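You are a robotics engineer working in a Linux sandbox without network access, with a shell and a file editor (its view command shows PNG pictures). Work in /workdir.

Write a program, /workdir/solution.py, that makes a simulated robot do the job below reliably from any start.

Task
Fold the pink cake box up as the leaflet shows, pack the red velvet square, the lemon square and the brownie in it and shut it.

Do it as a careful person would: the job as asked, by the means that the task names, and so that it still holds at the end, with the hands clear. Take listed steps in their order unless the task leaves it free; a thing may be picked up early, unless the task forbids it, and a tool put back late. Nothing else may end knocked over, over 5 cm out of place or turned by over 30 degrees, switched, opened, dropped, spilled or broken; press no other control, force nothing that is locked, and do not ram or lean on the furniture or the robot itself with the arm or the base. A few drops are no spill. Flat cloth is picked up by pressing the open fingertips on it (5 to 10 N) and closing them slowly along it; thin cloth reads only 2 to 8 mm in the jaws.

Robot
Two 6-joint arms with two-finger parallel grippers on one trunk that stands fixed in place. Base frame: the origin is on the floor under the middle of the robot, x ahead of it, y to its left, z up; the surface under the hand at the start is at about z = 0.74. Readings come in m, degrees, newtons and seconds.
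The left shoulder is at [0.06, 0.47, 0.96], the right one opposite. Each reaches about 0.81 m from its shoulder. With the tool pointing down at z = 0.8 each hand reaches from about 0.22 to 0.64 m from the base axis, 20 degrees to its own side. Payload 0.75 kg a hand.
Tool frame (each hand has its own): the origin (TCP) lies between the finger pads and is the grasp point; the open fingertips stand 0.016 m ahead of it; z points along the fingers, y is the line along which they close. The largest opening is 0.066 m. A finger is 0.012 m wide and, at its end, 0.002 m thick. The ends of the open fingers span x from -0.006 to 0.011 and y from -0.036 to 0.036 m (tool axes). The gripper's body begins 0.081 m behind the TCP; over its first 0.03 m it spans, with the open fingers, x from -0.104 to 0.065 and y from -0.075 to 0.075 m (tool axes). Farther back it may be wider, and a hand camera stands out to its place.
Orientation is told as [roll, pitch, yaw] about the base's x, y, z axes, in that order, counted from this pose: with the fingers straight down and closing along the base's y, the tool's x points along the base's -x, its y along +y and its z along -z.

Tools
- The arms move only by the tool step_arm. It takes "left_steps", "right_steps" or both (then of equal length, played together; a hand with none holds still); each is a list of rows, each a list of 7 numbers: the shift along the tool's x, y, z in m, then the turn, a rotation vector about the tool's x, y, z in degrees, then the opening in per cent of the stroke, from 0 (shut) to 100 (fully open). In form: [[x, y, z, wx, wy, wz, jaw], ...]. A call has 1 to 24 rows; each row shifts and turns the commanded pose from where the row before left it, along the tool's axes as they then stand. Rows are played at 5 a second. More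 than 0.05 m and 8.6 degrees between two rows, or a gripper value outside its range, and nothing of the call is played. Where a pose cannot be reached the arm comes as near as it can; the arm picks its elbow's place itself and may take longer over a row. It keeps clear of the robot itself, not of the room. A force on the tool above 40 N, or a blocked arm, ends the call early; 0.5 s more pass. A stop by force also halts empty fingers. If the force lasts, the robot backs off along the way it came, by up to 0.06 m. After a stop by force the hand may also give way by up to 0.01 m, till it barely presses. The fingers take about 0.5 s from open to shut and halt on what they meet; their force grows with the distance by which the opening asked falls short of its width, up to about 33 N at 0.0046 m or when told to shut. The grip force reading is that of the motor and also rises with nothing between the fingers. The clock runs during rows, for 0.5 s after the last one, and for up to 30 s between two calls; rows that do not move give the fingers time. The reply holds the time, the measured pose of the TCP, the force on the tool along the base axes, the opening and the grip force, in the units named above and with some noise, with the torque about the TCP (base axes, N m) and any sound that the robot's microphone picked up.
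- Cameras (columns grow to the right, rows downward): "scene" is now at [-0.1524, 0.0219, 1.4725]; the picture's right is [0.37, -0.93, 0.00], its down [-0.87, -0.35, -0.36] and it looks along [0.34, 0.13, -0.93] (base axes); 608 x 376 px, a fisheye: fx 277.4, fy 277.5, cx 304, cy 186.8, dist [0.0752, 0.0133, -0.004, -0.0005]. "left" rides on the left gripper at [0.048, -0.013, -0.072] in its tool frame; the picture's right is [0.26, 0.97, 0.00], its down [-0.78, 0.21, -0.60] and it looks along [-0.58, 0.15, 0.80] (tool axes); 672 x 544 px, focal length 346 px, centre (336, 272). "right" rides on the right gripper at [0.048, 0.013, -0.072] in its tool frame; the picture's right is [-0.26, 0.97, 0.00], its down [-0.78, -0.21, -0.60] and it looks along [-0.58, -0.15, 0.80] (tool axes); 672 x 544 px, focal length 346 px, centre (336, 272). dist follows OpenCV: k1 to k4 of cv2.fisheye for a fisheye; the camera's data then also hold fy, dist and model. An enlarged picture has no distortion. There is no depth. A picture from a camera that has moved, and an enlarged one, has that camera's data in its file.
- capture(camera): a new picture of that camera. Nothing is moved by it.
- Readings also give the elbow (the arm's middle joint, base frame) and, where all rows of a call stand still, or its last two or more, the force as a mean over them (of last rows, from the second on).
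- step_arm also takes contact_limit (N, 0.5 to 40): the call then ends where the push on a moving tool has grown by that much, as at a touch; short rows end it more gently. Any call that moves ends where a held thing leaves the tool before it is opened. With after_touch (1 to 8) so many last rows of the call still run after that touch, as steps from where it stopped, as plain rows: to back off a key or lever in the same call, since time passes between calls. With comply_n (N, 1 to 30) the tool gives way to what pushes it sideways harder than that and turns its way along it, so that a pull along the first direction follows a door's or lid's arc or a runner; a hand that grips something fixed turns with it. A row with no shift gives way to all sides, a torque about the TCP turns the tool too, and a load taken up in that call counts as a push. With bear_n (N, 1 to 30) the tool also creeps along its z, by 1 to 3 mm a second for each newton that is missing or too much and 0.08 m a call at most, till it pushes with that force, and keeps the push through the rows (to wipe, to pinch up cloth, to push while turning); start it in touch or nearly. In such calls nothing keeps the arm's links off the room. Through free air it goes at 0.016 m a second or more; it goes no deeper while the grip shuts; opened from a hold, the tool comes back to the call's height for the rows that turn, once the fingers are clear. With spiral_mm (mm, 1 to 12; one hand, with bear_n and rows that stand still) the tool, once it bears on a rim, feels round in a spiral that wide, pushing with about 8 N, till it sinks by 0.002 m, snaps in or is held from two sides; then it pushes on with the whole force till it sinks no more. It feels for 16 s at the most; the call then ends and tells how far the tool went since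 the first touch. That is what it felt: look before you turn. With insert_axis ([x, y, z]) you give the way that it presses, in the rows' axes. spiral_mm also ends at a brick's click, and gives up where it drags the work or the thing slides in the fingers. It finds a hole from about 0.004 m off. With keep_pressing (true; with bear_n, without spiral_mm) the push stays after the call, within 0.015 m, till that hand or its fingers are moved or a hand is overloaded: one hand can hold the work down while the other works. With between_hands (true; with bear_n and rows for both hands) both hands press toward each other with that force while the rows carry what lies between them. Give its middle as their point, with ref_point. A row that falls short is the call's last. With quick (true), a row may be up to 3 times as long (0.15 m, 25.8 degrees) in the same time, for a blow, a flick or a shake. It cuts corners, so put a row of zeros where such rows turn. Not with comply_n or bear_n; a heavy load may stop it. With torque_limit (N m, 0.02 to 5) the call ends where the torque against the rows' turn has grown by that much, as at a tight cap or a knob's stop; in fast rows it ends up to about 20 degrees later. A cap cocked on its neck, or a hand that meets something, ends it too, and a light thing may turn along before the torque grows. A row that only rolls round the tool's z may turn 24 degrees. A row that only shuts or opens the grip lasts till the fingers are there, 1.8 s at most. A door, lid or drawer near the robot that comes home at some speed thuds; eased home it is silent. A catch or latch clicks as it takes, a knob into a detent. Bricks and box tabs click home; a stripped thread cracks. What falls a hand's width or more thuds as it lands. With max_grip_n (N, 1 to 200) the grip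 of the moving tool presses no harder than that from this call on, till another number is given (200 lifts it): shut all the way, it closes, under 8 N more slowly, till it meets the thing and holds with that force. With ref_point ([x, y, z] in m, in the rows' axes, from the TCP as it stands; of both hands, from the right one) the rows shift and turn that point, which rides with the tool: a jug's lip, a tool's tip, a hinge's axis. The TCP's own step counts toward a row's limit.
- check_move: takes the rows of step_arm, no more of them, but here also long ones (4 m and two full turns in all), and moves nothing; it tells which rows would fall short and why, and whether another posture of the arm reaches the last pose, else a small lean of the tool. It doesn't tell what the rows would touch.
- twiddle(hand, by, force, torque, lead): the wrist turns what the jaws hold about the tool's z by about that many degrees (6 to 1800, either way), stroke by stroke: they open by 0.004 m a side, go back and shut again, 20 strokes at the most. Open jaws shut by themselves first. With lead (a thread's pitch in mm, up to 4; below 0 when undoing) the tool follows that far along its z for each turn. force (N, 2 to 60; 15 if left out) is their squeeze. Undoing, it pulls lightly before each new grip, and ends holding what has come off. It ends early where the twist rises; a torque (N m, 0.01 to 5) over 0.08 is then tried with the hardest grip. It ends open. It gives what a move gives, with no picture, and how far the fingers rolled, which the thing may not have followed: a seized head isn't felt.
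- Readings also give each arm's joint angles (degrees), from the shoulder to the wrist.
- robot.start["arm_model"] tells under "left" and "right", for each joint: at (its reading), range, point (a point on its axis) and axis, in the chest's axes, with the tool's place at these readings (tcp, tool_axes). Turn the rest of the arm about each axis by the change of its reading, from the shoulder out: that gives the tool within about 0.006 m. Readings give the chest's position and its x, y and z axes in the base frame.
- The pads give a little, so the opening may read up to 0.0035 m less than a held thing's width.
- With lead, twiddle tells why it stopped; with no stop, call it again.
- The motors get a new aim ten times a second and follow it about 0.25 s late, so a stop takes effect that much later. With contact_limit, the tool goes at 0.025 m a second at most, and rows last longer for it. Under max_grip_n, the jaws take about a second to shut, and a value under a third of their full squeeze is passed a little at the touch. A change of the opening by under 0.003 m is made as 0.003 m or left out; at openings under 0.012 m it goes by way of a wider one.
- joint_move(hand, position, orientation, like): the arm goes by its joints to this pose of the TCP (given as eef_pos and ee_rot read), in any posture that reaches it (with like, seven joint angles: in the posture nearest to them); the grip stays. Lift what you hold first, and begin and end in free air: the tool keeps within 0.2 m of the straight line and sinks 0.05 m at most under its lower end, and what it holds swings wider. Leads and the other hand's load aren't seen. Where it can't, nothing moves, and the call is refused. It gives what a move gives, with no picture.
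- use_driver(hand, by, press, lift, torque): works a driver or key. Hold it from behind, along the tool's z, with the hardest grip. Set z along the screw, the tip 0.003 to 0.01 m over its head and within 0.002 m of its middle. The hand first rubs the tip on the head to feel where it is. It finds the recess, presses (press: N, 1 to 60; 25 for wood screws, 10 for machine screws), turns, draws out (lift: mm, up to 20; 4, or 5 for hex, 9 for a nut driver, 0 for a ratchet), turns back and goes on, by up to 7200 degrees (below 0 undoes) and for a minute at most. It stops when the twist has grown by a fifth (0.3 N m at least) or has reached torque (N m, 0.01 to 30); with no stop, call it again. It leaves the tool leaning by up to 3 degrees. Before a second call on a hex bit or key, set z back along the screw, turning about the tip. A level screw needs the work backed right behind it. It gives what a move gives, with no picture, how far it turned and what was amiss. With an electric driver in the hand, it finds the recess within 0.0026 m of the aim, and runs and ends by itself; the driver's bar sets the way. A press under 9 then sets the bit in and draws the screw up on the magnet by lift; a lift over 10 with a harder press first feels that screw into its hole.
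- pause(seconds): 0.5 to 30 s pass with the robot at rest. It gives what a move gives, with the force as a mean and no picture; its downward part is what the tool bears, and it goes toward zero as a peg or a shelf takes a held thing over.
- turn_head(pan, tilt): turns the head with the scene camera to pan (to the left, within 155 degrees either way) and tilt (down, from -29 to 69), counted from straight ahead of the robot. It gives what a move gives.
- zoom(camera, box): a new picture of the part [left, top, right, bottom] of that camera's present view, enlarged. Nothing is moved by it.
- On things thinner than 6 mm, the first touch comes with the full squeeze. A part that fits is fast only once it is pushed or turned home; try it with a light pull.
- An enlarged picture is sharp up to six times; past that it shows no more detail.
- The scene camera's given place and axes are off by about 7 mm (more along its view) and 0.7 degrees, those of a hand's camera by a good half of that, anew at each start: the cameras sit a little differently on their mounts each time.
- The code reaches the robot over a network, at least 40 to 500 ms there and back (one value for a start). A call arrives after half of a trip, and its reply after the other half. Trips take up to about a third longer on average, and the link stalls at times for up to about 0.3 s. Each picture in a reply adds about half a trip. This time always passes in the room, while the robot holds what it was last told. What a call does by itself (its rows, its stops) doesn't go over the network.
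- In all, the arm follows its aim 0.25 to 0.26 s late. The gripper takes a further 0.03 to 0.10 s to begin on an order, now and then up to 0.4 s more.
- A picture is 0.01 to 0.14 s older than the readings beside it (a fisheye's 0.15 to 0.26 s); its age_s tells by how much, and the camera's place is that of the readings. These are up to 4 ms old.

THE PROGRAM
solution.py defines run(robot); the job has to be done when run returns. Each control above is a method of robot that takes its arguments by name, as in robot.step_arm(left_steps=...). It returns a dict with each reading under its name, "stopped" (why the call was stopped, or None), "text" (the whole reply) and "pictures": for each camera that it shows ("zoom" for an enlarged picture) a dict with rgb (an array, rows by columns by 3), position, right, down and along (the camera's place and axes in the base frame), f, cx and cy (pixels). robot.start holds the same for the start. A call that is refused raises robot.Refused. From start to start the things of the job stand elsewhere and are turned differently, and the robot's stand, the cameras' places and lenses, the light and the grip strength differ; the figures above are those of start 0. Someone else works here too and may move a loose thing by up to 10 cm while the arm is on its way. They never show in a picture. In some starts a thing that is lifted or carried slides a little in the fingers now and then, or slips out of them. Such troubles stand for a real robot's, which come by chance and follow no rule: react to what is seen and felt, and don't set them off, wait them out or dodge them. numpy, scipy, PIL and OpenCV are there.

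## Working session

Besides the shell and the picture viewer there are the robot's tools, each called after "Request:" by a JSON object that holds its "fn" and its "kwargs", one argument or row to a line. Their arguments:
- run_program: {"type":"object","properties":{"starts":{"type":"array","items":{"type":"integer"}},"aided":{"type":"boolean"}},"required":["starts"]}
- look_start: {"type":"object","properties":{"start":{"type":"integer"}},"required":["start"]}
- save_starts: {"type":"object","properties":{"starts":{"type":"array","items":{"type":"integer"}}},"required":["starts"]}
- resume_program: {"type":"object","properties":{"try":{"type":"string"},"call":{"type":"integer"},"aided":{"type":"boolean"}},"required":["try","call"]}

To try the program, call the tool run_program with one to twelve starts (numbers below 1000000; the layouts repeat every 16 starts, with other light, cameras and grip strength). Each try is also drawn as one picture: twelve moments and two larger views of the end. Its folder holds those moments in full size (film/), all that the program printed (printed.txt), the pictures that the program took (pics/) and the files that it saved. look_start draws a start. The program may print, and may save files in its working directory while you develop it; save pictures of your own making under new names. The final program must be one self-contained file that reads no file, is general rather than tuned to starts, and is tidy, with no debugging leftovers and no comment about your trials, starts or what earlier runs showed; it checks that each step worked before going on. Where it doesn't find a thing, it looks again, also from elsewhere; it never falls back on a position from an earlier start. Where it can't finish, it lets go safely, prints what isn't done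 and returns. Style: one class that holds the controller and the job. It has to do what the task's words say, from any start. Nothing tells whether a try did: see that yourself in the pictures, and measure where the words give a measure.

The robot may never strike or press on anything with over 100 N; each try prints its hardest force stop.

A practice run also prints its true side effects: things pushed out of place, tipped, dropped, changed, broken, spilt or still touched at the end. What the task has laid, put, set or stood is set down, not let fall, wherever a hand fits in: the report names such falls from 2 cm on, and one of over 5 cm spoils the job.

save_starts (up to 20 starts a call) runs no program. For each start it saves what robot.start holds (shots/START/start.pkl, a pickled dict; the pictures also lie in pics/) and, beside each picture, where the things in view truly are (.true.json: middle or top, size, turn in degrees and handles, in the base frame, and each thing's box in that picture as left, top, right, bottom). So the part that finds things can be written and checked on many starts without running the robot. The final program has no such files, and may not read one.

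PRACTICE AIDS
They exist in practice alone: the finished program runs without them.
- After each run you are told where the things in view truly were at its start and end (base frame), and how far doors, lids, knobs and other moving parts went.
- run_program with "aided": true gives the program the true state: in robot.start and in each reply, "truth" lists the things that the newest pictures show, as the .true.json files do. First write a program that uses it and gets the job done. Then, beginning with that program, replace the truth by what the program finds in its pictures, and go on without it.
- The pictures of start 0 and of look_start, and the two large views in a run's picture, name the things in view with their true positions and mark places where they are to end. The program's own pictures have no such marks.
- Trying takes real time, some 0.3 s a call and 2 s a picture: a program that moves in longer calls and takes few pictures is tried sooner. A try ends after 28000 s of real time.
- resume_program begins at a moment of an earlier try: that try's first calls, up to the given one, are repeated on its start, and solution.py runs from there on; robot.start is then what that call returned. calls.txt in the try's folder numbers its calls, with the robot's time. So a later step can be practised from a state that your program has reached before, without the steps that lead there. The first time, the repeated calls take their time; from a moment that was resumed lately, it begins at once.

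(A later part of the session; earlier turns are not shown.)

Request:
{"fn": "resume_program", "kwargs": {
  "try": "133_start39",
  "call": 579,
  "aided": true
}}

```text
start 39: the program ran to its end; ended at 1572 s after 75 calls; force stops 0; side effects: none; picture: runs/144_start39/film.png
truly, at the start (base frame, m): pink cake box middle [0.347, -0.011, 0.741], turned -82.0 degrees; red velvet square middle [0.338, 0.334, 0.755], turned 145.0 degrees; pink cake box inside top [0.351, -0.011, 0.743], turned -82.0 degrees; lemon square middle [0.418, 0.264, 0.754], turned 124.0 degrees; brownie middle [0.433, -0.307, 0.752], turned -84.0 degrees; pink cake box right outer wall middle [0.367, -0.147, 0.741], turned to -0.0 degrees (shut 90.0, open 0.0); pink cake box right front ear middle [0.294, -0.144, 0.741], turned to -0.0 degrees (shut 90.0, open 0.0); pink cake box right wall top middle [0.371, -0.179, 0.741], turned to -0.0 degrees (shut 90.0, open 0.0); pink cake box right back ear middle [0.436, -0.124, 0.741], turned to 0.0 degrees (shut 90.0, open 0.0); pink cake box front wall middle [0.275, -0.021, 0.741], turned to -0.0 degrees (shut 90.0, open 0.0); pink cake box right inner wall middle [0.376, -0.211, 0.741], turned to 0.0 degrees (shut 90.0, open 0.0); pink cake box back wall middle [0.42, -0.001, 0.741], turned to -0.0 degrees (shut 90.0, open 0.0); pink cake box left wall top middle [0.324, 0.157, 0.741], turned to -0.0 degrees (shut 90.0, open 0.0); pink cake box left outer wall middle [0.328, 0.125, 0.741], turned to -0.0 degrees (shut 90.0, open 0.0); pink cake box left inner wall middle [0.319, 0.188, 0.741], turned to -0.0 degrees (shut 90.0, open 0.0); pink cake box right lid wing middle [0.506, -0.108, 0.741], turned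 to 0.0 degrees (shut 90.0, open 0.0)
truly, at the end (base frame, m): pink cake box middle [0.358, 0.007, 0.741], turned -88.0 degrees; butter cube middle [0.315, -0.433, 0.757], turned -85.0 degrees; butter plate middle [0.315, -0.46, 0.744], turned -90.0 degrees; butter cube middle [0.315, -0.487, 0.757], turned -94.0 degrees; creaming paddle middle [0.445, -0.46, 0.786], turned 0.0 degrees; push pop lid middle [0.43, 0.473, 0.754], turned -90.0 degrees; swirl-topped sponge middle [0.437, 0.572, 0.766], turned -90.0 degrees; pink cake box left wall top middle [0.355, 0.112, 0.799], turned to 94.6 degrees (shut 90.0, open 0.0); pink cake box left outer wall middle [0.355, 0.115, 0.771], turned to 89.5 degrees (shut 90.0, open 0.0); pink cake box left front ear middle [0.329, 0.111, 0.769], turned to 89.3 degrees (shut 90.0, open 0.0); pink cake box right wall top middle [0.361, -0.098, 0.799], turned to 91.7 degrees (shut 90.0, open 0.0); pink cake box left inner wall middle [0.355, 0.108, 0.771], turned to 84.7 degrees (shut 90.0, open 0.0); pink cake box left lid wing middle [0.357, 0.102, 0.777], turned to 93.8 degrees (shut 90.0, open 0.0); pink cake box right outer wall middle [0.361, -0.102, 0.771], turned to 89.5 degrees (shut 90.0, open 0.0); pink cake box right front ear middle [0.335, -0.099, 0.769], turned to 89.3 degrees (shut 90.0, open 0.0); pink cake box right inner wall middle [0.361, -0.095, 0.771], turned to 87.6 degrees (shut 90.0, open 0.0)
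truly, parts that move: pink cake box right outer wall turns from 90 (shut) to 0 (open) degrees: -0 at the start, -0 to 89.6 on the way, 89.5 at the end; pink cake box right front ear turns from 90 (shut) to 0 (open) degrees: -0 at the start, -0 to 89.3 on the way, 89.3 at the end; pink cake box right wall top turns from 90 (shut) to 0 (open) degrees: -0 at the start, -0 to 91.7 on the way, 91.7 at the end; pink cake box right back ear turns from 90 (shut) to 0 (open) degrees: 0 at the start, 0 to 0 on the way, 0 at the end; pink cake box front wall turns from 90 (shut) to 0 (open) degrees: -0 at the start, -0 to -0 on the way, -0 at the end; pink cake box right inner wall turns from 90 (shut) to 0 (open) degrees: 0 at the start, 0 to 96.8 on the way, 87.6 at the end; pink cake box back wall turns from 90 (shut) to 0 (open) degrees: -0 at the start, -0 to 91.3 on the way, 91.3 at the end; pink cake box left wall top turns from 90 (shut) to 0 (open) degrees: -0 at the start, -0 to 95.2 on the way, 94.6 at the end
#588 shut_lid | lid80? fl95? Rw102? | -12,4,1 
     side view: lid 90 flap 88 (90.3)
#598 press_lid | lid73? fl88? | -11,4,1 
     side view: lid 88 flap 90 (91.4)
end #601 sim 1346s real 62s cpu 3s
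0 {'Lt': 84.0, 'Lo': 89.5, 'Lw': 93.8, 'Li': 95.2, 'Lfe': 89.3, 'lid': 91.4, 'B': 91.3, 'F': np.float64(88.9)} [0.777]
later {'Lt': 84.0, 'Lo': 89.5, 'Lw': 93.8, 'Li': 95.2, 'Lfe': 89.3, 'lid': 91.4, 'fl': 88.2, 'F': np.float64(88.9)} [0.777]
later {'Lt': 84.0, 'Lo': 89.5, 'Lw': 93.8, 'Li': 95.2, 'Lfe': 89.3, 'lid': 91.4, 'fl': 88.2, 'F': np.float64(88.9)} [0.777]
later {'Lt': 84.0, 'Lo': 89.5, 'Lw': 93.8, 'Li': 95.2, 'Lfe': 89.3, 'lid': 91.4, 'B': 91.3, 'F': np.float64(88.9)} [0.777]
   before  | Lt84 Rt82 Lo90 Lfe89 F89 | d-1,0,0 t0
   pressed 16  | Lt95 Rt90 Lw94 Rw93 Ri89 Li84 Ro89 Rfe89 lid91 | d-1,0,0 t0 l-1,-1,-1 F-1,0,21 o40 r0,-2,-1 F2,7,16 o39
   after  | | d-2,0,0 t0
tops {'Lt': 95.0, 'Lo': 89.5, 'Lw': 93.8, 'Li': 84.3, 'Lfe': 89.3, 'lid': 91.1, 'fl': 88.5, 'F': np.float64(88.9)} [0.777]
   pressed 24  | | d-1,0,0 t0 l-3,1,-1 F-3,-3,28 o40 r1,1,-1 F1,8,28 o39
   after  | | d-2,0,0 t0
#644 press_lid | lid73? Lt84(95) Rt84(92) | -12,4,1 
     side view: lid 88 flap 90 (91.3)
end {'Lt': 94.6, 'Lo': 89.5, 'Lw': 93.8, 'Li': 84.7, 'Lfe': 89.3, 'lid': 91.3, 'fl': 88.2, 'F': np.float64(88.9)} [0.777]
     | | d-1,0,0 t0
```

```bash
cd /workdir && cat b.sh && wc -l src/*.py && cat src/p6_job.py
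```

```text
#!/bin/bash
# b.sh 'python lines of run(robot)': dev build; no argument: clean build
cd /workdir; cat src/p*.py > clean.py; python3 -m py_compile clean.py || exit 1
if [ -z "$1" ]; then cp clean.py solution.py; else (cat clean.py d2/hook.py; [ -f d2/extra.py ] && cat d2/extra.py; echo "def run(robot):"; echo "$1" | sed 's/^/    /') > solution.py; python3 -m py_compile solution.py; fi
  377 src/p1_head.py
  288 src/p2_arm.py
  263 src/p3_eyes.py
  470 src/p4_fold.py
  215 src/p5_cakes.py
  169 src/p6_job.py
 1782 total
    # ------------------------------------------------------------------ the job

    def attempt(self, action, *arguments):
        """Do one action, get free if it goes wrong, and look at the result."""
        try:
            action(*arguments)
            self.rest()
        except (Trouble, self.robot.Refused) as trouble:
            print(f'{action.__name__}: {trouble}')
            self.get_clear()
        self.look()

    def make_room(self):
        """Set aside the cakes that lie where the walls are to be folded."""
        for _ in range(8):
            self.find_cakes()
            name = self.cake_in_the_way()
            if not name:
                return
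            self.attempt(self.park_cake, name)
        raise Trouble('the cakes are in the way of the folding')

    def ensure(self, goal, next_action, tries):
        """Do what next_action() names, until it names nothing more."""
        for _ in range(tries):
            if len(self.locked) < 2:
                self.make_room()
            action = next_action()
            if not action:
                return
            self.attempt(*action)
        if next_action():
            raise Trouble(goal)

    def strayed(self, distance, degrees):
        gap = self.box - WORK_PLACE
        return np.hypot(*gap[:2]) * 1000 > distance or abs(np.degrees(gap[2])) > degrees

    def get_bearings(self):
        for hand in BOTH:
            self.anchor(hand)
        self.rest()
        self.reply = self.robot.turn_head(pan=0, tilt=50)
        self.head.fisheye = self.robot.capture(camera='scene')['pictures']['scene']
        for _ in range(3):
            if not self.find_blank():
                continue
            surveyed = self.survey()
            self.rest()
            if surveyed:
                view = self.box_view()
                self.align_head_camera(view)
                if self.track(view)[1] < .02:
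                    return
            self.head.error, self.head.backdrop = np.zeros(6), None
        raise Trouble('the flat box was not found')

    def next_for_front(self):
        if self.angle['front'] < 55:
            if self.strayed(15, 5):
                return self.slide_blank,
            return (self.prise_front,) if self.angle['front'] < 15 else (self.squeeze_front,)

    def next_for_back(self):
        if self.angle['back'] < 60:
            if self.angle['back'] < 20 and self.strayed(13, 4):
                return self.slide_blank,
            return (self.prise_wing,) if self.angle['right wing'] < 11 else (self.roll_back,)

    def next_for_ears(self):
        for hand in BOTH:
            if min(self.angle[hand + ' front ear'], self.angle[hand + ' back ear']) < EAR_IN:
                return (self.slide_blank,) if self.strayed(20, 6) else (self.fold_ears, hand)

    def next_for_sides(self):
        for hand in ('right', 'left'):
            if self.angle[hand + ' outer'] > 80 and (self.clicked[hand] or self.pressed[hand] > 1):
                self.locked.add(hand)
            else:
                self.locked.discard(hand)
                if self.angle[hand + ' outer'] > 80:
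                    return self.seat_tab, hand
                if not self.locked and self.strayed(20, 6):
                    return self.slide_blank,
                if self.angle[hand + ' outer'] > 18:
                    return self.roll_side, hand
                return (self.prise_side, hand) if self.side_edge(hand)[2] < 6 else (self.lift_side, hand)

    def next_for_lid_parts(self):
        if self.strayed(12, 4):
            return self.shift_box,
        if self.angle['front'] < 85:
            return self.stand_front,
        if self.angle['flap'] < 45:
            return self.fold_flap,
        if min(self.angle['left wing'], self.angle['right wing']) < 40:
            return self.fold_wings,

    def next_for_packing(self):
        self.find_cakes()
        places = {name: self.in_box(self.cakes[name]) for name in CAKES}
        astray = [name for name, (u, v, twist) in places.items()
                  if abs(u - 4) > 12 or abs(v - 60 * CAKES[name].slot) > 22 or abs(twist) > 25]
        for name in astray[:1] or CAKES:
            u, v, _ = np.abs(places[name])
            if u < 44 and 54 < v < 100:
                if v > 68:
                    raise Trouble(f'the {name} lies against a side wall')
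                return self.gather_cake, name
        if astray:
            if not CAKES[astray[0]].slot and np.ptp(self.outer_cakes()) < 104:
                return self.spread_cakes,
            return self.pack_cake, astray[0]

    def next_for_shutting(self):
        if self.angle['lid'] > 15:
            tucked_in = self.angle['lid'] > 70 or self.angle['lid'] + self.angle['flap'] > 150
            return None if tucked_in else (self.reopen_lid,)
        if self.strayed(16, 5):
            return (self.shift_box,) if self.angle['back'] < 80 else (self.stand_back,)
        for hand in BOTH:
            if self.angle[hand + ' wing'] < 92:
                return self.square_wing, hand
        return (self.stand_back,) if self.angle['back'] < 80 else (self.shut_lid,)

    def raise_front(self):
        self.ensure('the front wall is not up', self.next_for_front, 12)

    def raise_back(self):
        self.ensure('the back wall is not up', self.next_for_back, 12)

    def turn_ears_in(self):
        self.ensure('the ears are not folded in', self.next_for_ears, 7)

    def lock_sides(self):
        self.ensure('the side walls are not locked', self.next_for_sides, 18)
        for hand in BOTH:
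            for part, angle in LOCKED_SIDE.items():
                self.angle[f'{hand} {part}'] = angle
                self.settled.add(f'{hand} {part}')

    def fold_lid_parts(self):
        self.ensure('the tuck flap and the wings are not folded', self.next_for_lid_parts, 10)

    def pack_cakes(self):
        self.ensure('the cakes are not packed', self.next_for_packing, 16)

    def shut(self):
        for _ in range(3):
            self.ensure('the lid is not shut', self.next_for_shutting, 12)
            self.attempt(self.press_lid)
            if self.angle['lid'] > 82:
                return
        raise Trouble('the lid does not stay shut')

    def steps(self):
        return [self.get_bearings, self.raise_front, self.raise_back, self.turn_ears_in, self.lock_sides,
                self.fold_lid_parts, self.pack_cakes, self.shut]

    def run(self):
        try:
            for step in self.steps():
                step()
        except (Trouble, self.robot.Refused) as trouble:
            print('Not done:', trouble)


def run(robot):
    CakeBoxJob(robot).run()
```

```bash
cd /workdir && cat src/p4_fold.py
```

```text
    # ------------------------------------------------------------------ ways of handling the card

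    def expect(self, changes):
        """Note the hinge angles that the next look should find if the step works."""
        self.expected.update(changes)

    def pinch(self, name, at, R, angles, lead=0., force=ZERO, moment=0., jaw=0.):
        """The waypoint that holds a panel at a place of the flat blank, turned ahead of it by `lead`."""
        Q, t = panel_poses({**self.angle, **angles})[name]
        axis = Q @ PANELS[name].axis
        return Way(Q @ [*at, CARD / 2] + t, turn(axis, lead) @ Q @ R, jaw, np.array(force, float), axis * moment)

    def take_hold(self, hands, way, height, grip):
        """Come along the open fingers to the waypoint and pinch there."""
        plans = dict(self.each(hands, way))
        self.fly(hands, lambda hand: drawn_back(plans[hand], 38), height)
        self.go(hands, lambda hand: [plans[hand]], step=10, hold=1)
        self.settle(hands, rounds=2)
        self.set_jaws(hands, 0, 5, max_grip_n=grip)

    def pin_floor(self, hand, u=2, v=52, lean=-16):
        """Hold the floor down with both fingertips; return the call that takes the hand away again."""
        jaw = 26 if hand in self.locked else STROKE

        def way(z, v=v, force=0):
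            R = leaning(lean, 0, x=U + .6 * V * (v > 200))
            return Way(np.array([u - z / 4, v, z]), R, jaw, -force * UP)

        self.fly(hand, way(85, 230), 90)
        self.go(hand, [way(85), way(14)], step=20, hold=1)
        self.settle(hand, 2)
        self.go(hand, [way(3.5), way(3.5, force=16)], step=4, hold=2)
        return lambda: self.go(hand, [way(4), way(20), way(85), way(85, 230)], step=20)

    def feel_table(self, hand):
        """Touch the table from 6 mm above it; return by how much it is higher than reckoned."""
        self.settle(hand, 2)
        here = self.aim(hand)
        self.go(hand, [here._replace(p=here.p - 9 * UP, force=-2 * UP)], step=2, hold=2)
        height = self.reached(hand).p[2] - here.p[2] + 6
        self.go(hand, [here._replace(p=here.p + height * UP)], step=3)
        return height

    def carry_box(self, way):
        """Take both hands, each at way(hand, heading of the box), and the box with them to the work place."""
        gap = WORK_PLACE - self.box
        count = int((np.hypot(*gap[:2]) * 1000 + abs(gap[2]) * 140) / 5) + 1
        places = [self.box + gap * (k + 1) / count for k in range(count)]
        self.box = WORK_PLACE.copy()
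        self.play({hand: self.line(hand, [self.to_base(hand, way(hand, place[2]), place) for place in places], 25, 8)
                   for hand in BOTH}, 2)
        lag = {hand: self.aim(hand).p - self.reached(hand).p for hand in BOTH}

        def beyond(hand):
            goal = way(hand, 0)
            return [goal._replace(p=goal.p + [lag[hand][0], (lag[hand][1] - lag[OTHER[hand]][1]) / 2, 0])]

        self.go(BOTH, beyond, step=3, hold=2)

    def straddle(self, hands, edge, out, R, span, press):
        """Set one finger against a panel's edge and let the other bear behind its crease.

        Return the call that rolls hands about the bearing finger. Each of its stages gives the roll, the
        opening (None to squeeze), the moment on the crease, the share of the press and the height.
        """
        hinge = np.cross(out, UP)
        edge = np.array([*edge, 4.9 * abs(R[2, 0])])
        level = -np.degrees(CARD / span)
        bearing = -press * (UP + out / 6)

        def beyond_edge(hand, finger):
            now = self.reached(hand)
            return (now.p - edge) @ out + finger * abs(now.R[:, 1] @ out) * self.opening(hand) / 2

        def nudge(gap, z, roll=-6, share=0.):
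            Q = turn(hinge, roll)
            half = Q @ out * span / 2
            return Way(edge + z * UP + out * gap - half, Q @ R, span,
                       bearing * share, np.cross(half, .8 * press * share * UP) / 1000)

        def rolled(hand, roll, jaw=None, moment=0., share=1., z=0):
            Q = turn(hinge, roll + level)
            half = Q @ out * (jaw or self.opening(hand)) / 2
            return Way(edge + out * heel[hand] + (CARD + z + 2 * sind(roll)) * UP + half, Q @ R, jaw or span - 17,
                       bearing * share, np.cross(half, press * share * UP) / 1000 + moment * hinge)

        def roll(hands, stages, ang=2, **options):
            self.go(hands, lambda hand: [rolled(hand, *stage) for stage in stages], step=10, ang=ang, **options)
            return all(self.opening(hand) > span - 13 for hand in heel)

        self.fly(hands, nudge(6, 7), 85)
        self.settle(hands, .8)
        self.go(hands, [nudge(6, 0), nudge(-3, 0)], step=2, hold=1)
        self.go(hands, lambda hand: [nudge(beyond_edge(hand, 1), 0, level, k) for k in (.2, 1)], ang=2, hold=2)
        heel = {hand: beyond_edge(hand, -1) for hand, _ in self.each(hands, None)}
        return roll

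    def prise(self, hands, edge, out, R, span, top, moment):
        """Lift a flat panel by squeezing its edge. That hold is slight, so two hands take a deeper one in turn."""
        roll = self.straddle(hands, edge, out, R, span, 16)
        holding, at = roll(hands, [(0,)], hold=4, max_grip_n=8), 0
        if hands == BOTH:
            holding = holding and roll(hands, [(7, None, moment / 2)])
            for hand in BOTH:
                holding = holding and roll(hand, [(7, STROKE), (0, STROKE)], hold=1)
                holding = holding and roll(hand, [(0, None, moment / 2)], hold=3)
        while holding and at < top:
            at += 8
            holding = roll(hands, [(at, None, moment * min(1, at / 15), np.interp(at, [16, 40], [1, .5]))],
                           max_grip_n=min(7 + at / 4, 12))
        roll(hands, [(.7 * at, None, 0, .4), (.4 * at, None, 0, .3),
                     (.4 * at, span, 0, 0, 1), (.3 * at, STROKE, 0, 0, 4), (.2 * at, STROKE, 0, 0, 70)], 3)

    # ------------------------------------------------------------------ the leaflet's steps

    def slide_blank(self):
        """Slide the blank to the work place under the fingertips of both hands."""
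        spot = (70, 95, 2) if self.angle['back'] < 20 else (0, 142, 2)

        def way(hand, heading=self.box[2], force=8):
            R = expm(-SIDE[hand] * heading * UP) @ leaning(0, 16, x=-U)
            return touching(spot, R, -UP, force=-force * UP)

        self.fly(BOTH, lambda hand: drawn_back(way(hand), 14), 100)
        self.settle(BOTH, 2)
        self.go(BOTH, lambda hand: [way(hand, force=0), way(hand)], step=4, hold=2)
        self.carry_box(way)
        self.rise(BOTH, 25)

    def shift_box(self):
        """Move the standing box by its side walls."""
        def way(z, jaw):
            return Way(np.array([0, 104.5, z]), leaning(-12, 4, x=-U), jaw)

        self.take_hold(BOTH, way(42, 33), 90, 15)
        self.go(BOTH, [way(45, 0)])
        self.carry_box(lambda *_: way(45, 0))
        self.go(BOTH, [way(42, 0)], hold=1)
        self.let_go(BOTH, 33, 50)

    def prise_front(self):
        self.expect({'front': 21})
        self.prise(BOTH, (-102, 90), -U, leaning(0, 20, y=U), 63, 48, .2)

    def squeeze_front(self):
        """Fold the raised front wall far over by shutting the jaws on it."""
        now = self.angle['front']
        self.expect({'front': 68})
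        roll = self.straddle(BOTH, (-44 - 58 * cosd(now), 90), -U, leaning(0, 20, y=U), 58 * cosd(now) + 9, 9)
        stages = zip((6, 14, 22, 28, 32, 34, 35, 36), (0, .15, .35, .55, .75, .87, .94, 1))
        roll(BOTH, [(a, 1 + 58 * cosd(now + (90 - now) * k), .2, min(1, 1.4 - .7 * k)) for a, k in stages],
             hold=3, max_grip_n=20)
        roll(BOTH, [(24, 6, 0, .6), (12, 20, 0, .4), (4, 40, 0, 0, 2), (0, 50, 0, 0, 70)], 4)

    def prise_wing(self):
        now = self.angle['right wing']
        self.expect({'right wing': now + 8})
        self.prise('right', (151, 97.2 + 47.8 * cosd(now)), V, leaning(-37, 0, y=V), 55, 32, .15)

    def roll_back(self):
        """Take the lid by its right wing and swing it, and the back wall with it, far over the floor."""
        top = 148
        self.expect({'back': 78, 'right wing': 10, 'front': self.angle['front']})

        def way(a, load=1.):
            skew = np.interp(a, [10, 60, 110, 150], [8, 32, 32, 22])
            force = [np.interp(a, [5, 20, 60, 75, 90, 105, 125, 150], f) * load for f in (
                [0, -1.5, -4.5, -4.5, -3.5, -2, -1, 0], [0] * 8, [0, 4, 0, -5, -11, -12, -10, -8])]
            angles = {'back': a, 'lid': np.interp(a, [0, 20, 110, 150], [0, 5, 6, 12]) * load,
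                      'left wing': np.interp(a, [10, 30, 60, 90, 150], [53, 42, 28, 12, -30])}
            return self.pinch('left wing', (140, 119), frame((-sind(skew), -cosd(skew), 0), UP), angles, force=force)

        def scoop(u, v, z):
            return touching((u, v, z), leaning(0, 46, y=UP), -UP, 46)

        unpin = self.pin_floor('left', -2, -10, -20)
        self.fly('right', scoop(150, 156, 5), 70)
        self.settle('right', .8)
        self.go('right', [scoop(150, 149, 3.5), scoop(150, 138, 3.5), scoop(148, 130, 10), scoop(144, 124, 20),
                          scoop(142, 116, 20)], step=3)
        self.go('right', [way(10, 0)], step=3, hold=5, max_grip_n=20)
        self.go('right', [way(a) for a in (15, *range(20, 91, 10))], step=8, ang=4, hold=1)
        unpin()
        self.go('right', [way(a) for a in np.linspace(98, top, 8)], step=8, ang=4, hold=1)
        self.go('right', [way(a, max(.15, (a - 95) / (top - 95))) for a in np.linspace(top - 8, 96, 7)], step=8, ang=4)
        self.let_go('right', STROKE, 80)

    def sweep_ear(self, hand, wall):
        """Sweep an ear inward with the shut fingertips."""
        g, leans = (-1, [6, 6, 10]) if wall == 'front' else (1, [12, 0, -8])
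        self.expect({f'{hand} {wall} ear': 70, wall: self.angle[wall]})

        def way(a, r=29, gap=0, force=0.):
            Q, t = panel_poses({wall: self.angle[wall] + 6 * cosd(a) * (gap == 0)})[wall]
            normal = Q @ [0, -sind(a), cosd(a)]
            p = Q @ [62 * g, 105 + r * cosd(a), CARD / 2 + r * sind(a)] + t - normal * (CARD / 2 + gap)
            R = leaning(np.interp(a, [0, 70, 150], leans), 42, x=-U)
            return touching(p, R, normal * [1, 1, 0], force=normal * force)

        self.fly(hand, way(0, 56, 20), 70)
        self.go(hand, [way(0, 29, 16)], step=10)
        self.go(hand, [way(a, force=2.5 * min(1, a / 15)) for a in range(0, 136, 15)], step=5, hold=1)
        self.go(hand, [way(a) for a in (120, 105, 90, 75)] + [way(65, 29, 8), way(65, 45, 45)], step=8)

    def fold_ears(self, hand):
        unpin = self.pin_floor(OTHER[hand])
        for wall in ('front', 'back'):
            if self.angle[f'{hand} {wall} ear'] < EAR_IN:
                self.sweep_ear(hand, wall)
        unpin()

    def side_edge(self, hand):
        """Where the free edge of a side's inner wall is."""
        return side_point(*(self.angle[f'{hand} {part}'] for part in ('outer', 'top', 'inner')), 54.6)[0]

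    def prise_side(self, hand):
        self.expect({hand + ' inner': self.angle[hand + ' inner'] + 9, hand + ' outer': 0})
        self.prise(hand, (-22, self.side_edge(hand)[1]), V, leaning(-16, 0, y=V), 59, 32, .2)

    def lift_side(self, hand):
        """Scoop a side up from below with one finger, so that it stays part way up."""
        self.expect({hand + ' outer': 29, hand + ' inner': 12})

        def way(v, z, lean=38, force=ZERO):
            return touching((-20, v, z), leaning(3, lean, x=-U), -UP, STROKE, force)

        def swung(a):
            r = np.interp(a, [10, 40], [109, 102])
            return way(108 + r * cosd(a), r * sind(a), np.interp(a, [0, 30, 80], [38, 44, 34]),
                       (0, -2 * sind(a), 2 * cosd(a)))

        unpin = self.pin_floor(OTHER[hand])
        self.fly(hand, way(238, 6), 70)
        table = self.feel_table(hand)
        self.go(hand, [way(235, table + 2)], step=3)
        self.settle(hand, .7)
        self.go(hand, [way(230, table + 2), way(224, table + 2.5, force=-V), way(222, table + 8, force=UP - 2 * V),
                       way(218, 18, force=2 * UP - 2 * V)], step=3, hold=1)
        if self.reached(hand).p[1] > self.aim(hand).p[1] + 4:
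            raise Trouble('the finger did not get under the side wall')
        self.go(hand, [swung(a) for a in range(14, 75, 6)], step=6, hold=1)
        self.go(hand, [way(108 + 102 * cosd(a), 102 * sind(a)) for a in (60, 45, 30)] + [way(250, 70)], step=15)
        unpin()

    def roll_side(self, hand):
        """Stand the outer wall up, roll the inner wall over the ears and squeeze the two together."""
        outer, top, inner = (self.angle[f'{hand} {part}'] for part in ('outer', 'top', 'inner'))
        self.expect({hand + ' outer': 90, hand + ' top': 88, hand + ' inner': 92, 'front': self.angle['front']})

        def way(outer, top, inner, r, force=3, gap=0, lean=None):
            """One finger on the inner wall; once that has turned over, the other backs the outer wall."""
            p, normal = side_point(outer, top, inner, r, gap)
            bend = outer + top + inner
            if lean is None:
                lean = min(np.interp(bend, [100, 180, 220], [36, 26, 10]) + max(0, 80 - outer) * (bend > 125), 42)
            R = leaning(np.interp(bend, [165, 235], [0, -27]), lean, x=-U)
            outward = np.array([0, sind(outer), -cosd(outer)])
            slack = np.interp(bend, [120, 180, 270], [12, 4, 1.4]) + gap
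            rim = (108 * V + 58 * np.cross(U, outward) + slack * outward - p) @ R
            jaw = max(((108 * V - p) @ outward + slack) / (R[:, 1] @ outward), (rim[1] + .1 * rim[2]) * (lean < 0))
            jaw = np.clip(jaw, 0, STROKE) * (bend > 125)
            return Way(p + R[:, 1] * (jaw / 2 + np.interp(bend, [140, 220], [2.2, 0])), R, jaw, normal * force)

        def squeeze(top, inner, lean):
            return way(90, top, inner, 47, 0, 0, lean)._replace(jaw=0)

        if top + inner < 70:
            # A push close to the creases, against the ears' spring, breaks the top one; else the inner takes all.
            stages = [(outer, top, inner, 68, 0, 14), (outer, top, inner, 42, 0, 12), (outer, top, inner, 42, 0, 1),
                      (outer + 10, top + 4, inner + 3, 40, 1), (max(55, outer + 10), 5, 18, 30, 2), (70, 4, 16, 14, 2),
                      (82, 3, 16, 4, 2), (97, 6, 22, 4, 3), (102, 12, 32, 6, 4), (102, 28, 36, 7, 5),
                      (98, 48, 36, 10, 5), (90, 62, 36, 30, 3)]
        else:
            half = (top + inner) / 2
            stages = [(outer, half, half, 46, 0, 14), (outer, half, half, 46, 0, 4),
                      ((outer + 85) / 2, half, half, 47, 1)]
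        self.clicked[hand], self.pressed[hand] = False, 0
        unpin = self.pin_floor(OTHER[hand])
        self.fly(hand, way(*stages[0]), 90)
        self.go(hand, [way(*stage) for stage in stages[1:] + [(88, 78, 38, 46)]], step=6, hold=1)
        unpin()
        # With the wrist leaning inward, the closing jaws also lift the tab over the floor.
        self.go(hand, [way(88, 92, 42, 47), way(88, 100, 46, 47, 1, 0, 0), way(90, 102, 54, 47, 0, 0, -13)],
                step=4, ang=3)
        self.go(hand, [squeeze(84, 82, -13)], step=3, hold=5, max_grip_n=200)
        self.go(hand, [squeeze(72, 108, -2)], step=3, ang=2, hold=2)
        home = squeeze(90, 90, -2)
        for grip, force in ((10, 14), (17, 22), (24, 28)):
            self.go(hand, [home._replace(p=home.p - 2 * UP, force=-force * UP)], step=2, hold=4, max_grip_n=grip)
            if self.clicked[hand]:
                break
        self.go(hand, [home], hold=1)
        # A wall that isn't locked springs open between the fingers and would lift the box with them.
        unpin = None if self.clicked[hand] else self.pin_floor(OTHER[hand])
        self.set_jaws(hand, 40, 3)
        self.rise(hand, 100)
        if unpin:
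            unpin()

    def seat_tab(self, hand):
        """Press on a side wall's top until its tab clicks into the slot."""
        def way(z, force=0):
            return Way(np.array([0., 101, z]), leaning(-10, 0, x=V), 0, -force * UP)

        self.expect({hand + ' outer': 90})
        self.pressed[hand] += 1
        self.fly(hand, way(75), 90)
        self.settle(hand)
        self.go(hand, [way(67), way(62, 10)], step=2, hold=2)
        for force in (16, 22, 27, 31):
            if not self.clicked[hand]:
                self.go(hand, [way(60, force)], hold=3)
        self.go(hand, [way(62), way(90)], step=10)

    def stand_front(self):
        """Bring the front wall upright, where the ears' friction keeps it."""
        now = self.angle['front']
        self.expect({'front': 90})

        def way(a, *load, **jaw):
            return self.pinch('front', (-77, 30), frame((cosd(12), -sind(12), 0), UP), {'front': a}, *load, **jaw)

        self.take_hold('left', way(now, 8, jaw=36), 110, 200)
        self.go('left', [way(now + 5, 5, -5 * UP, .1), way(max(80, now + 5), 7, -10 * UP, .3),
                         way(88, 8, -10 * UP, .35)], step=5, ang=3, hold=2)
        self.go('left', [way(85, 0, -3 * UP)])
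        self.let_go('left', 20, 50)

    def flap_pinch(self, a, load=0., jaw=0, skew=59, **angles):
        return self.pinch('flap', (221, 67), frame((-cosd(skew), -sind(skew), 0), UP), {'flap': a, **angles},
                          6 * load, (.3, 0, -3.3) if load else ZERO, .18 * load, jaw)

    def fold_flap(self):
        """Bend the tuck flap over with both hands; it is left springy, which later holds the lid shut."""
        now, top, rest, way = self.angle['flap'], min(118, 187 - self.angle['back']), 65, self.flap_pinch
        self.expect({'flap': 61, 'back': self.angle['back']})
        self.take_hold(BOTH, way(now, jaw=40), 150, 30)
        self.go(BOTH, [way(a, min(1, (a - now) / 20)) for a in np.linspace(now + 6, top, 15)], step=8, ang=4, hold=1)
        self.go(BOTH, [way(rest + k * (top - rest), k) for k in (.75, .5, .25, .01)], step=8, ang=4)
        self.let_go(BOTH, 28, 60)

    def wing_pinch(self, a, load=0., jaw=0, **angles):
        return self.pinch('left wing', (146, 126), frame((-cosd(44), -sind(44), 0), -UP), {'left wing': a, **angles},
                          5 * load, (-1, 0, -3) if load else ZERO, .15 * load, jaw)

    def hold_wings(self, hands):
        self.take_hold(hands, lambda hand: self.wing_pinch(self.angle[hand + ' wing'], jaw=40), 130, 25)

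    def fold_wings(self):
        """Bend both wings past square, one after the other, while the other hand steadies the lid."""
        top, rest, way = 104, 56, self.wing_pinch
        self.expect({'left wing': 54, 'right wing': 54, 'back': self.angle['back']})
        self.hold_wings(BOTH)
        self.go(BOTH, lambda hand: [way(a, 1) for a in np.linspace(self.angle[hand + ' wing'], rest, 5)[1:]],
                step=8, ang=4, hold=1)
        for hand in BOTH:
            self.go(hand, [way(a, 1) for a in np.linspace(rest + 8, top, 5)], step=8, ang=4, hold=1)
            self.go(hand, [way(rest + k * (top - rest), k) for k in (.75, .5, .25, .01)], step=8, ang=4)
        self.let_go(BOTH, 15, 60)

    def square_wing(self, hand):
        """Squeeze a wing flat on the lid. It springs back to a little past square, and so clears the side wall."""
        now = self.angle[hand + ' wing']
        self.expect({hand + ' wing': 100})
        Q, t = panel_poses(self.angle)['lid']

        def on_lid(v, front, back, force=ZERO):
            """One finger so far in front of the lid's outer face and the other so far behind it."""
            return Way(Q @ [149, v, (front - back) / 2] + t, Q @ frame((-sind(14), -cosd(14), 0), UP),
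                       front + back, force)

        def sweep(a, gap=0., push=0.):
            normal = np.array([0, -sind(a), cosd(a)])
            _, v, height = [0, 97.2 + 36 * cosd(a), CARD / 2 + 36 * sind(a)] - normal * (CARD / 2 + gap)
            return on_lid(v, height, np.interp(a, [80, 100, 125, 160], [14, 10, 4, 0]), normal * V * push)

        self.hold_wings(OTHER[hand])
        self.fly(hand, drawn_back(sweep(now, 1), 25), 130)
        self.go(hand, [drawn_back(sweep(now, 1), 3)], step=8)
        self.settle(hand, rounds=2)
        self.go(hand, [sweep(a, 0, min(2.5, (a - now) / 12)) for a in np.linspace(now + 8, 160, 11)]
                + [on_lid(61, 4, -4)], step=6, hold=6, max_grip_n=200)
        self.go(hand, [on_lid(63, 23, 3), on_lid(68, 58, 8)], step=4, hold=2)
        self.go(hand, [on_lid(135, 58, 8)], step=15)
        self.let_go(OTHER[hand], 15, 60)

    def stand_back(self):
        """Take the box to the work place by the lid's wings, press it down there and bring its back wall upright."""
        now = self.angle['back']
        self.expect({'back': 89})

        def way(hand, share=0., lid=0, force=ZERO):
            pinch = self.wing_pinch(self.angle[hand + ' wing'], back=now + share * (90 - now), lid=lid)
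            return pinch._replace(force=force)

        self.hold_wings(BOTH)
        if self.strayed(12, 4):
            self.carry_box(lambda hand, _: way(hand))
        self.go(BOTH, lambda hand: [way(hand, *stage) for stage in (
            (0, 0, -5 * UP), (.3, 6, -U - 6 * UP), (.65, 9, -U - 6 * UP), (1, 10, -U - 7 * UP), (1, 10, -U - 7 * UP),
            (.95, 2, -2 * UP))], step=6, hold=1)
        self.let_go(BOTH, 15, 60)

    def shut_lid(self):
        """Straddle the lid's front crease, curl the flap in and steer it down behind the front wall."""
        start = self.angle['back'] + self.angle['lid'] - 90
        self.expect({'lid': 85, 'flap': 95})

        def along(a):
            return np.array([-sind(a), 0, cosd(a)])

        def on_lid(lid, r, gap):
            return np.array([44, 68, 59.4]) + (84.2 - r) * along(lid) + gap * along(lid - 90)

        def way(outer, inner, force, lean=29):
            du, _, dz = inner - outer
            R = turn(V, -np.degrees(np.arctan2(dz, du))) @ leaning(0, lean, y=U)
            return Way((outer + inner) / 2 - 4.9 * R[:, 0], R, np.hypot(du, dz), -force * UP)

        def steer(lid, flap, r, force, gap=CARD / 2, over=CARD / 2):
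            """One finger on the flap and the other on the lid, r mm from the crease between them."""
            lean = 29 if force else 38
            lid += start * max(0, 30 - lid) / 30
            outer = on_lid(lid, 0, 0) + 26 * along(lid + flap) + over * along(lid + flap - 90)
            return way(outer, on_lid(lid, r, gap), force, lean)

        def push(lid, force, gap=CARD / 2):
            return way(on_lid(lid, 35, gap) - 64 * U, on_lid(lid, 35, gap), force)

        self.fly(BOTH, steer(0, 56, -4, 0, 18, 15), 190)
        self.settle(BOTH, rounds=2)
        # The flap is curled while the lid is still upright, so that the push goes down through the box.
        self.go(BOTH, [steer(0, 58, 15, 0, 10), steer(6, 76, 30, 1, 7), steer(11, 90, 38, 2, 5),
                       steer(16, 103, 38, 3, 3), steer(22, 112, 36, 4), steer(28, 112, 35, 5)],
                step=5, hold=2, max_grip_n=200)
        self.go(BOTH, [steer(lid, 112, 35, 6) for lid in (36, 46, 54, 60, 65)], step=5, hold=2)
        self.go(BOTH, [push(69, 6), push(80, 7), push(90, 9)], step=4, hold=2)
        self.go(BOTH, [push(90, 0, gap) for gap in (CARD / 2, 15, 60)], step=6)

    def reopen_lid(self):
        """The flap has missed the box: hold the left wall down, and bend the lid far back by the flap."""
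        lid, flap = self.angle['lid'], self.angle['flap']
        self.expect({'lid': 0, 'flap': 60, 'back': 86})

        def on_wall(z, force=0):
            return touching((-8, 106, z), leaning(0, 25, y=U), -UP, 54, -force * UP)

        def lifted(lid, flap, load=0., jaw=0):
            return self.flap_pinch(flap, load / 2, jaw, 92, lid=lid)._replace(force=2 * load * U)

        self.fly('left', drawn_back(on_wall(62), 15), 150)
        self.settle('left')
        self.go('left', [on_wall(62), on_wall(61, 16)], step=4, hold=2)
        self.take_hold('right', lifted(lid, flap, jaw=30), 150, 30)
        self.go('right', [lifted(*stage) for stage in np.linspace((lid, flap, 0), (-30, 85, 1), 12)],
                step=6, ang=4, hold=10)
        self.go('right', [lifted(-15, 72), lifted(0, 62)], step=6, ang=4)
        self.let_go('right', 15, 60)
        self.let_go('left', 54, 60)

    def press_lid(self):
        def way(z, force=0):
            return touching((-26, 55, z), leaning(0, 16, x=-U), -UP, 0, -force * UP)

        self.expect({'lid': 90})
        self.fly(BOTH, way(95), 115)
        self.settle(BOTH, rounds=2)
        self.go(BOTH, [way(72), way(58, 5), way(57, 9)], step=3, hold=3)
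        self.go(BOTH, [way(60, 1), way(70), way(100)], step=5)
```

```bash
cd /workdir && grep -n "def tops" -A40 d2/extra.py
```

```text
113:def tops(s,force,hold=3,v=104):
114-    def w(z,f=0): return touching((-4,v,z),leaning(0,25,y=U),-UP,40,-f*UP)
115-    s.fly(BOTH,drawn_back(w(62),15),100); s.settle(BOTH); s.go(BOTH,[w(62),w(61,force)],step=4,hold=hold); s.peek('pressed %d'%force); s.go(BOTH,[w(62),w(90)],step=6); s.rest(); s.peek('after')
116-def sv(s,tag):
117-    s.side_view(); print(tag,{abbr(k):round(v,1) for k,v in true_angles(parts(s.robot.truth)).items()},[t['centre'][2] for n,t in parts(s.robot.truth).items() if 'wing' in n])
```

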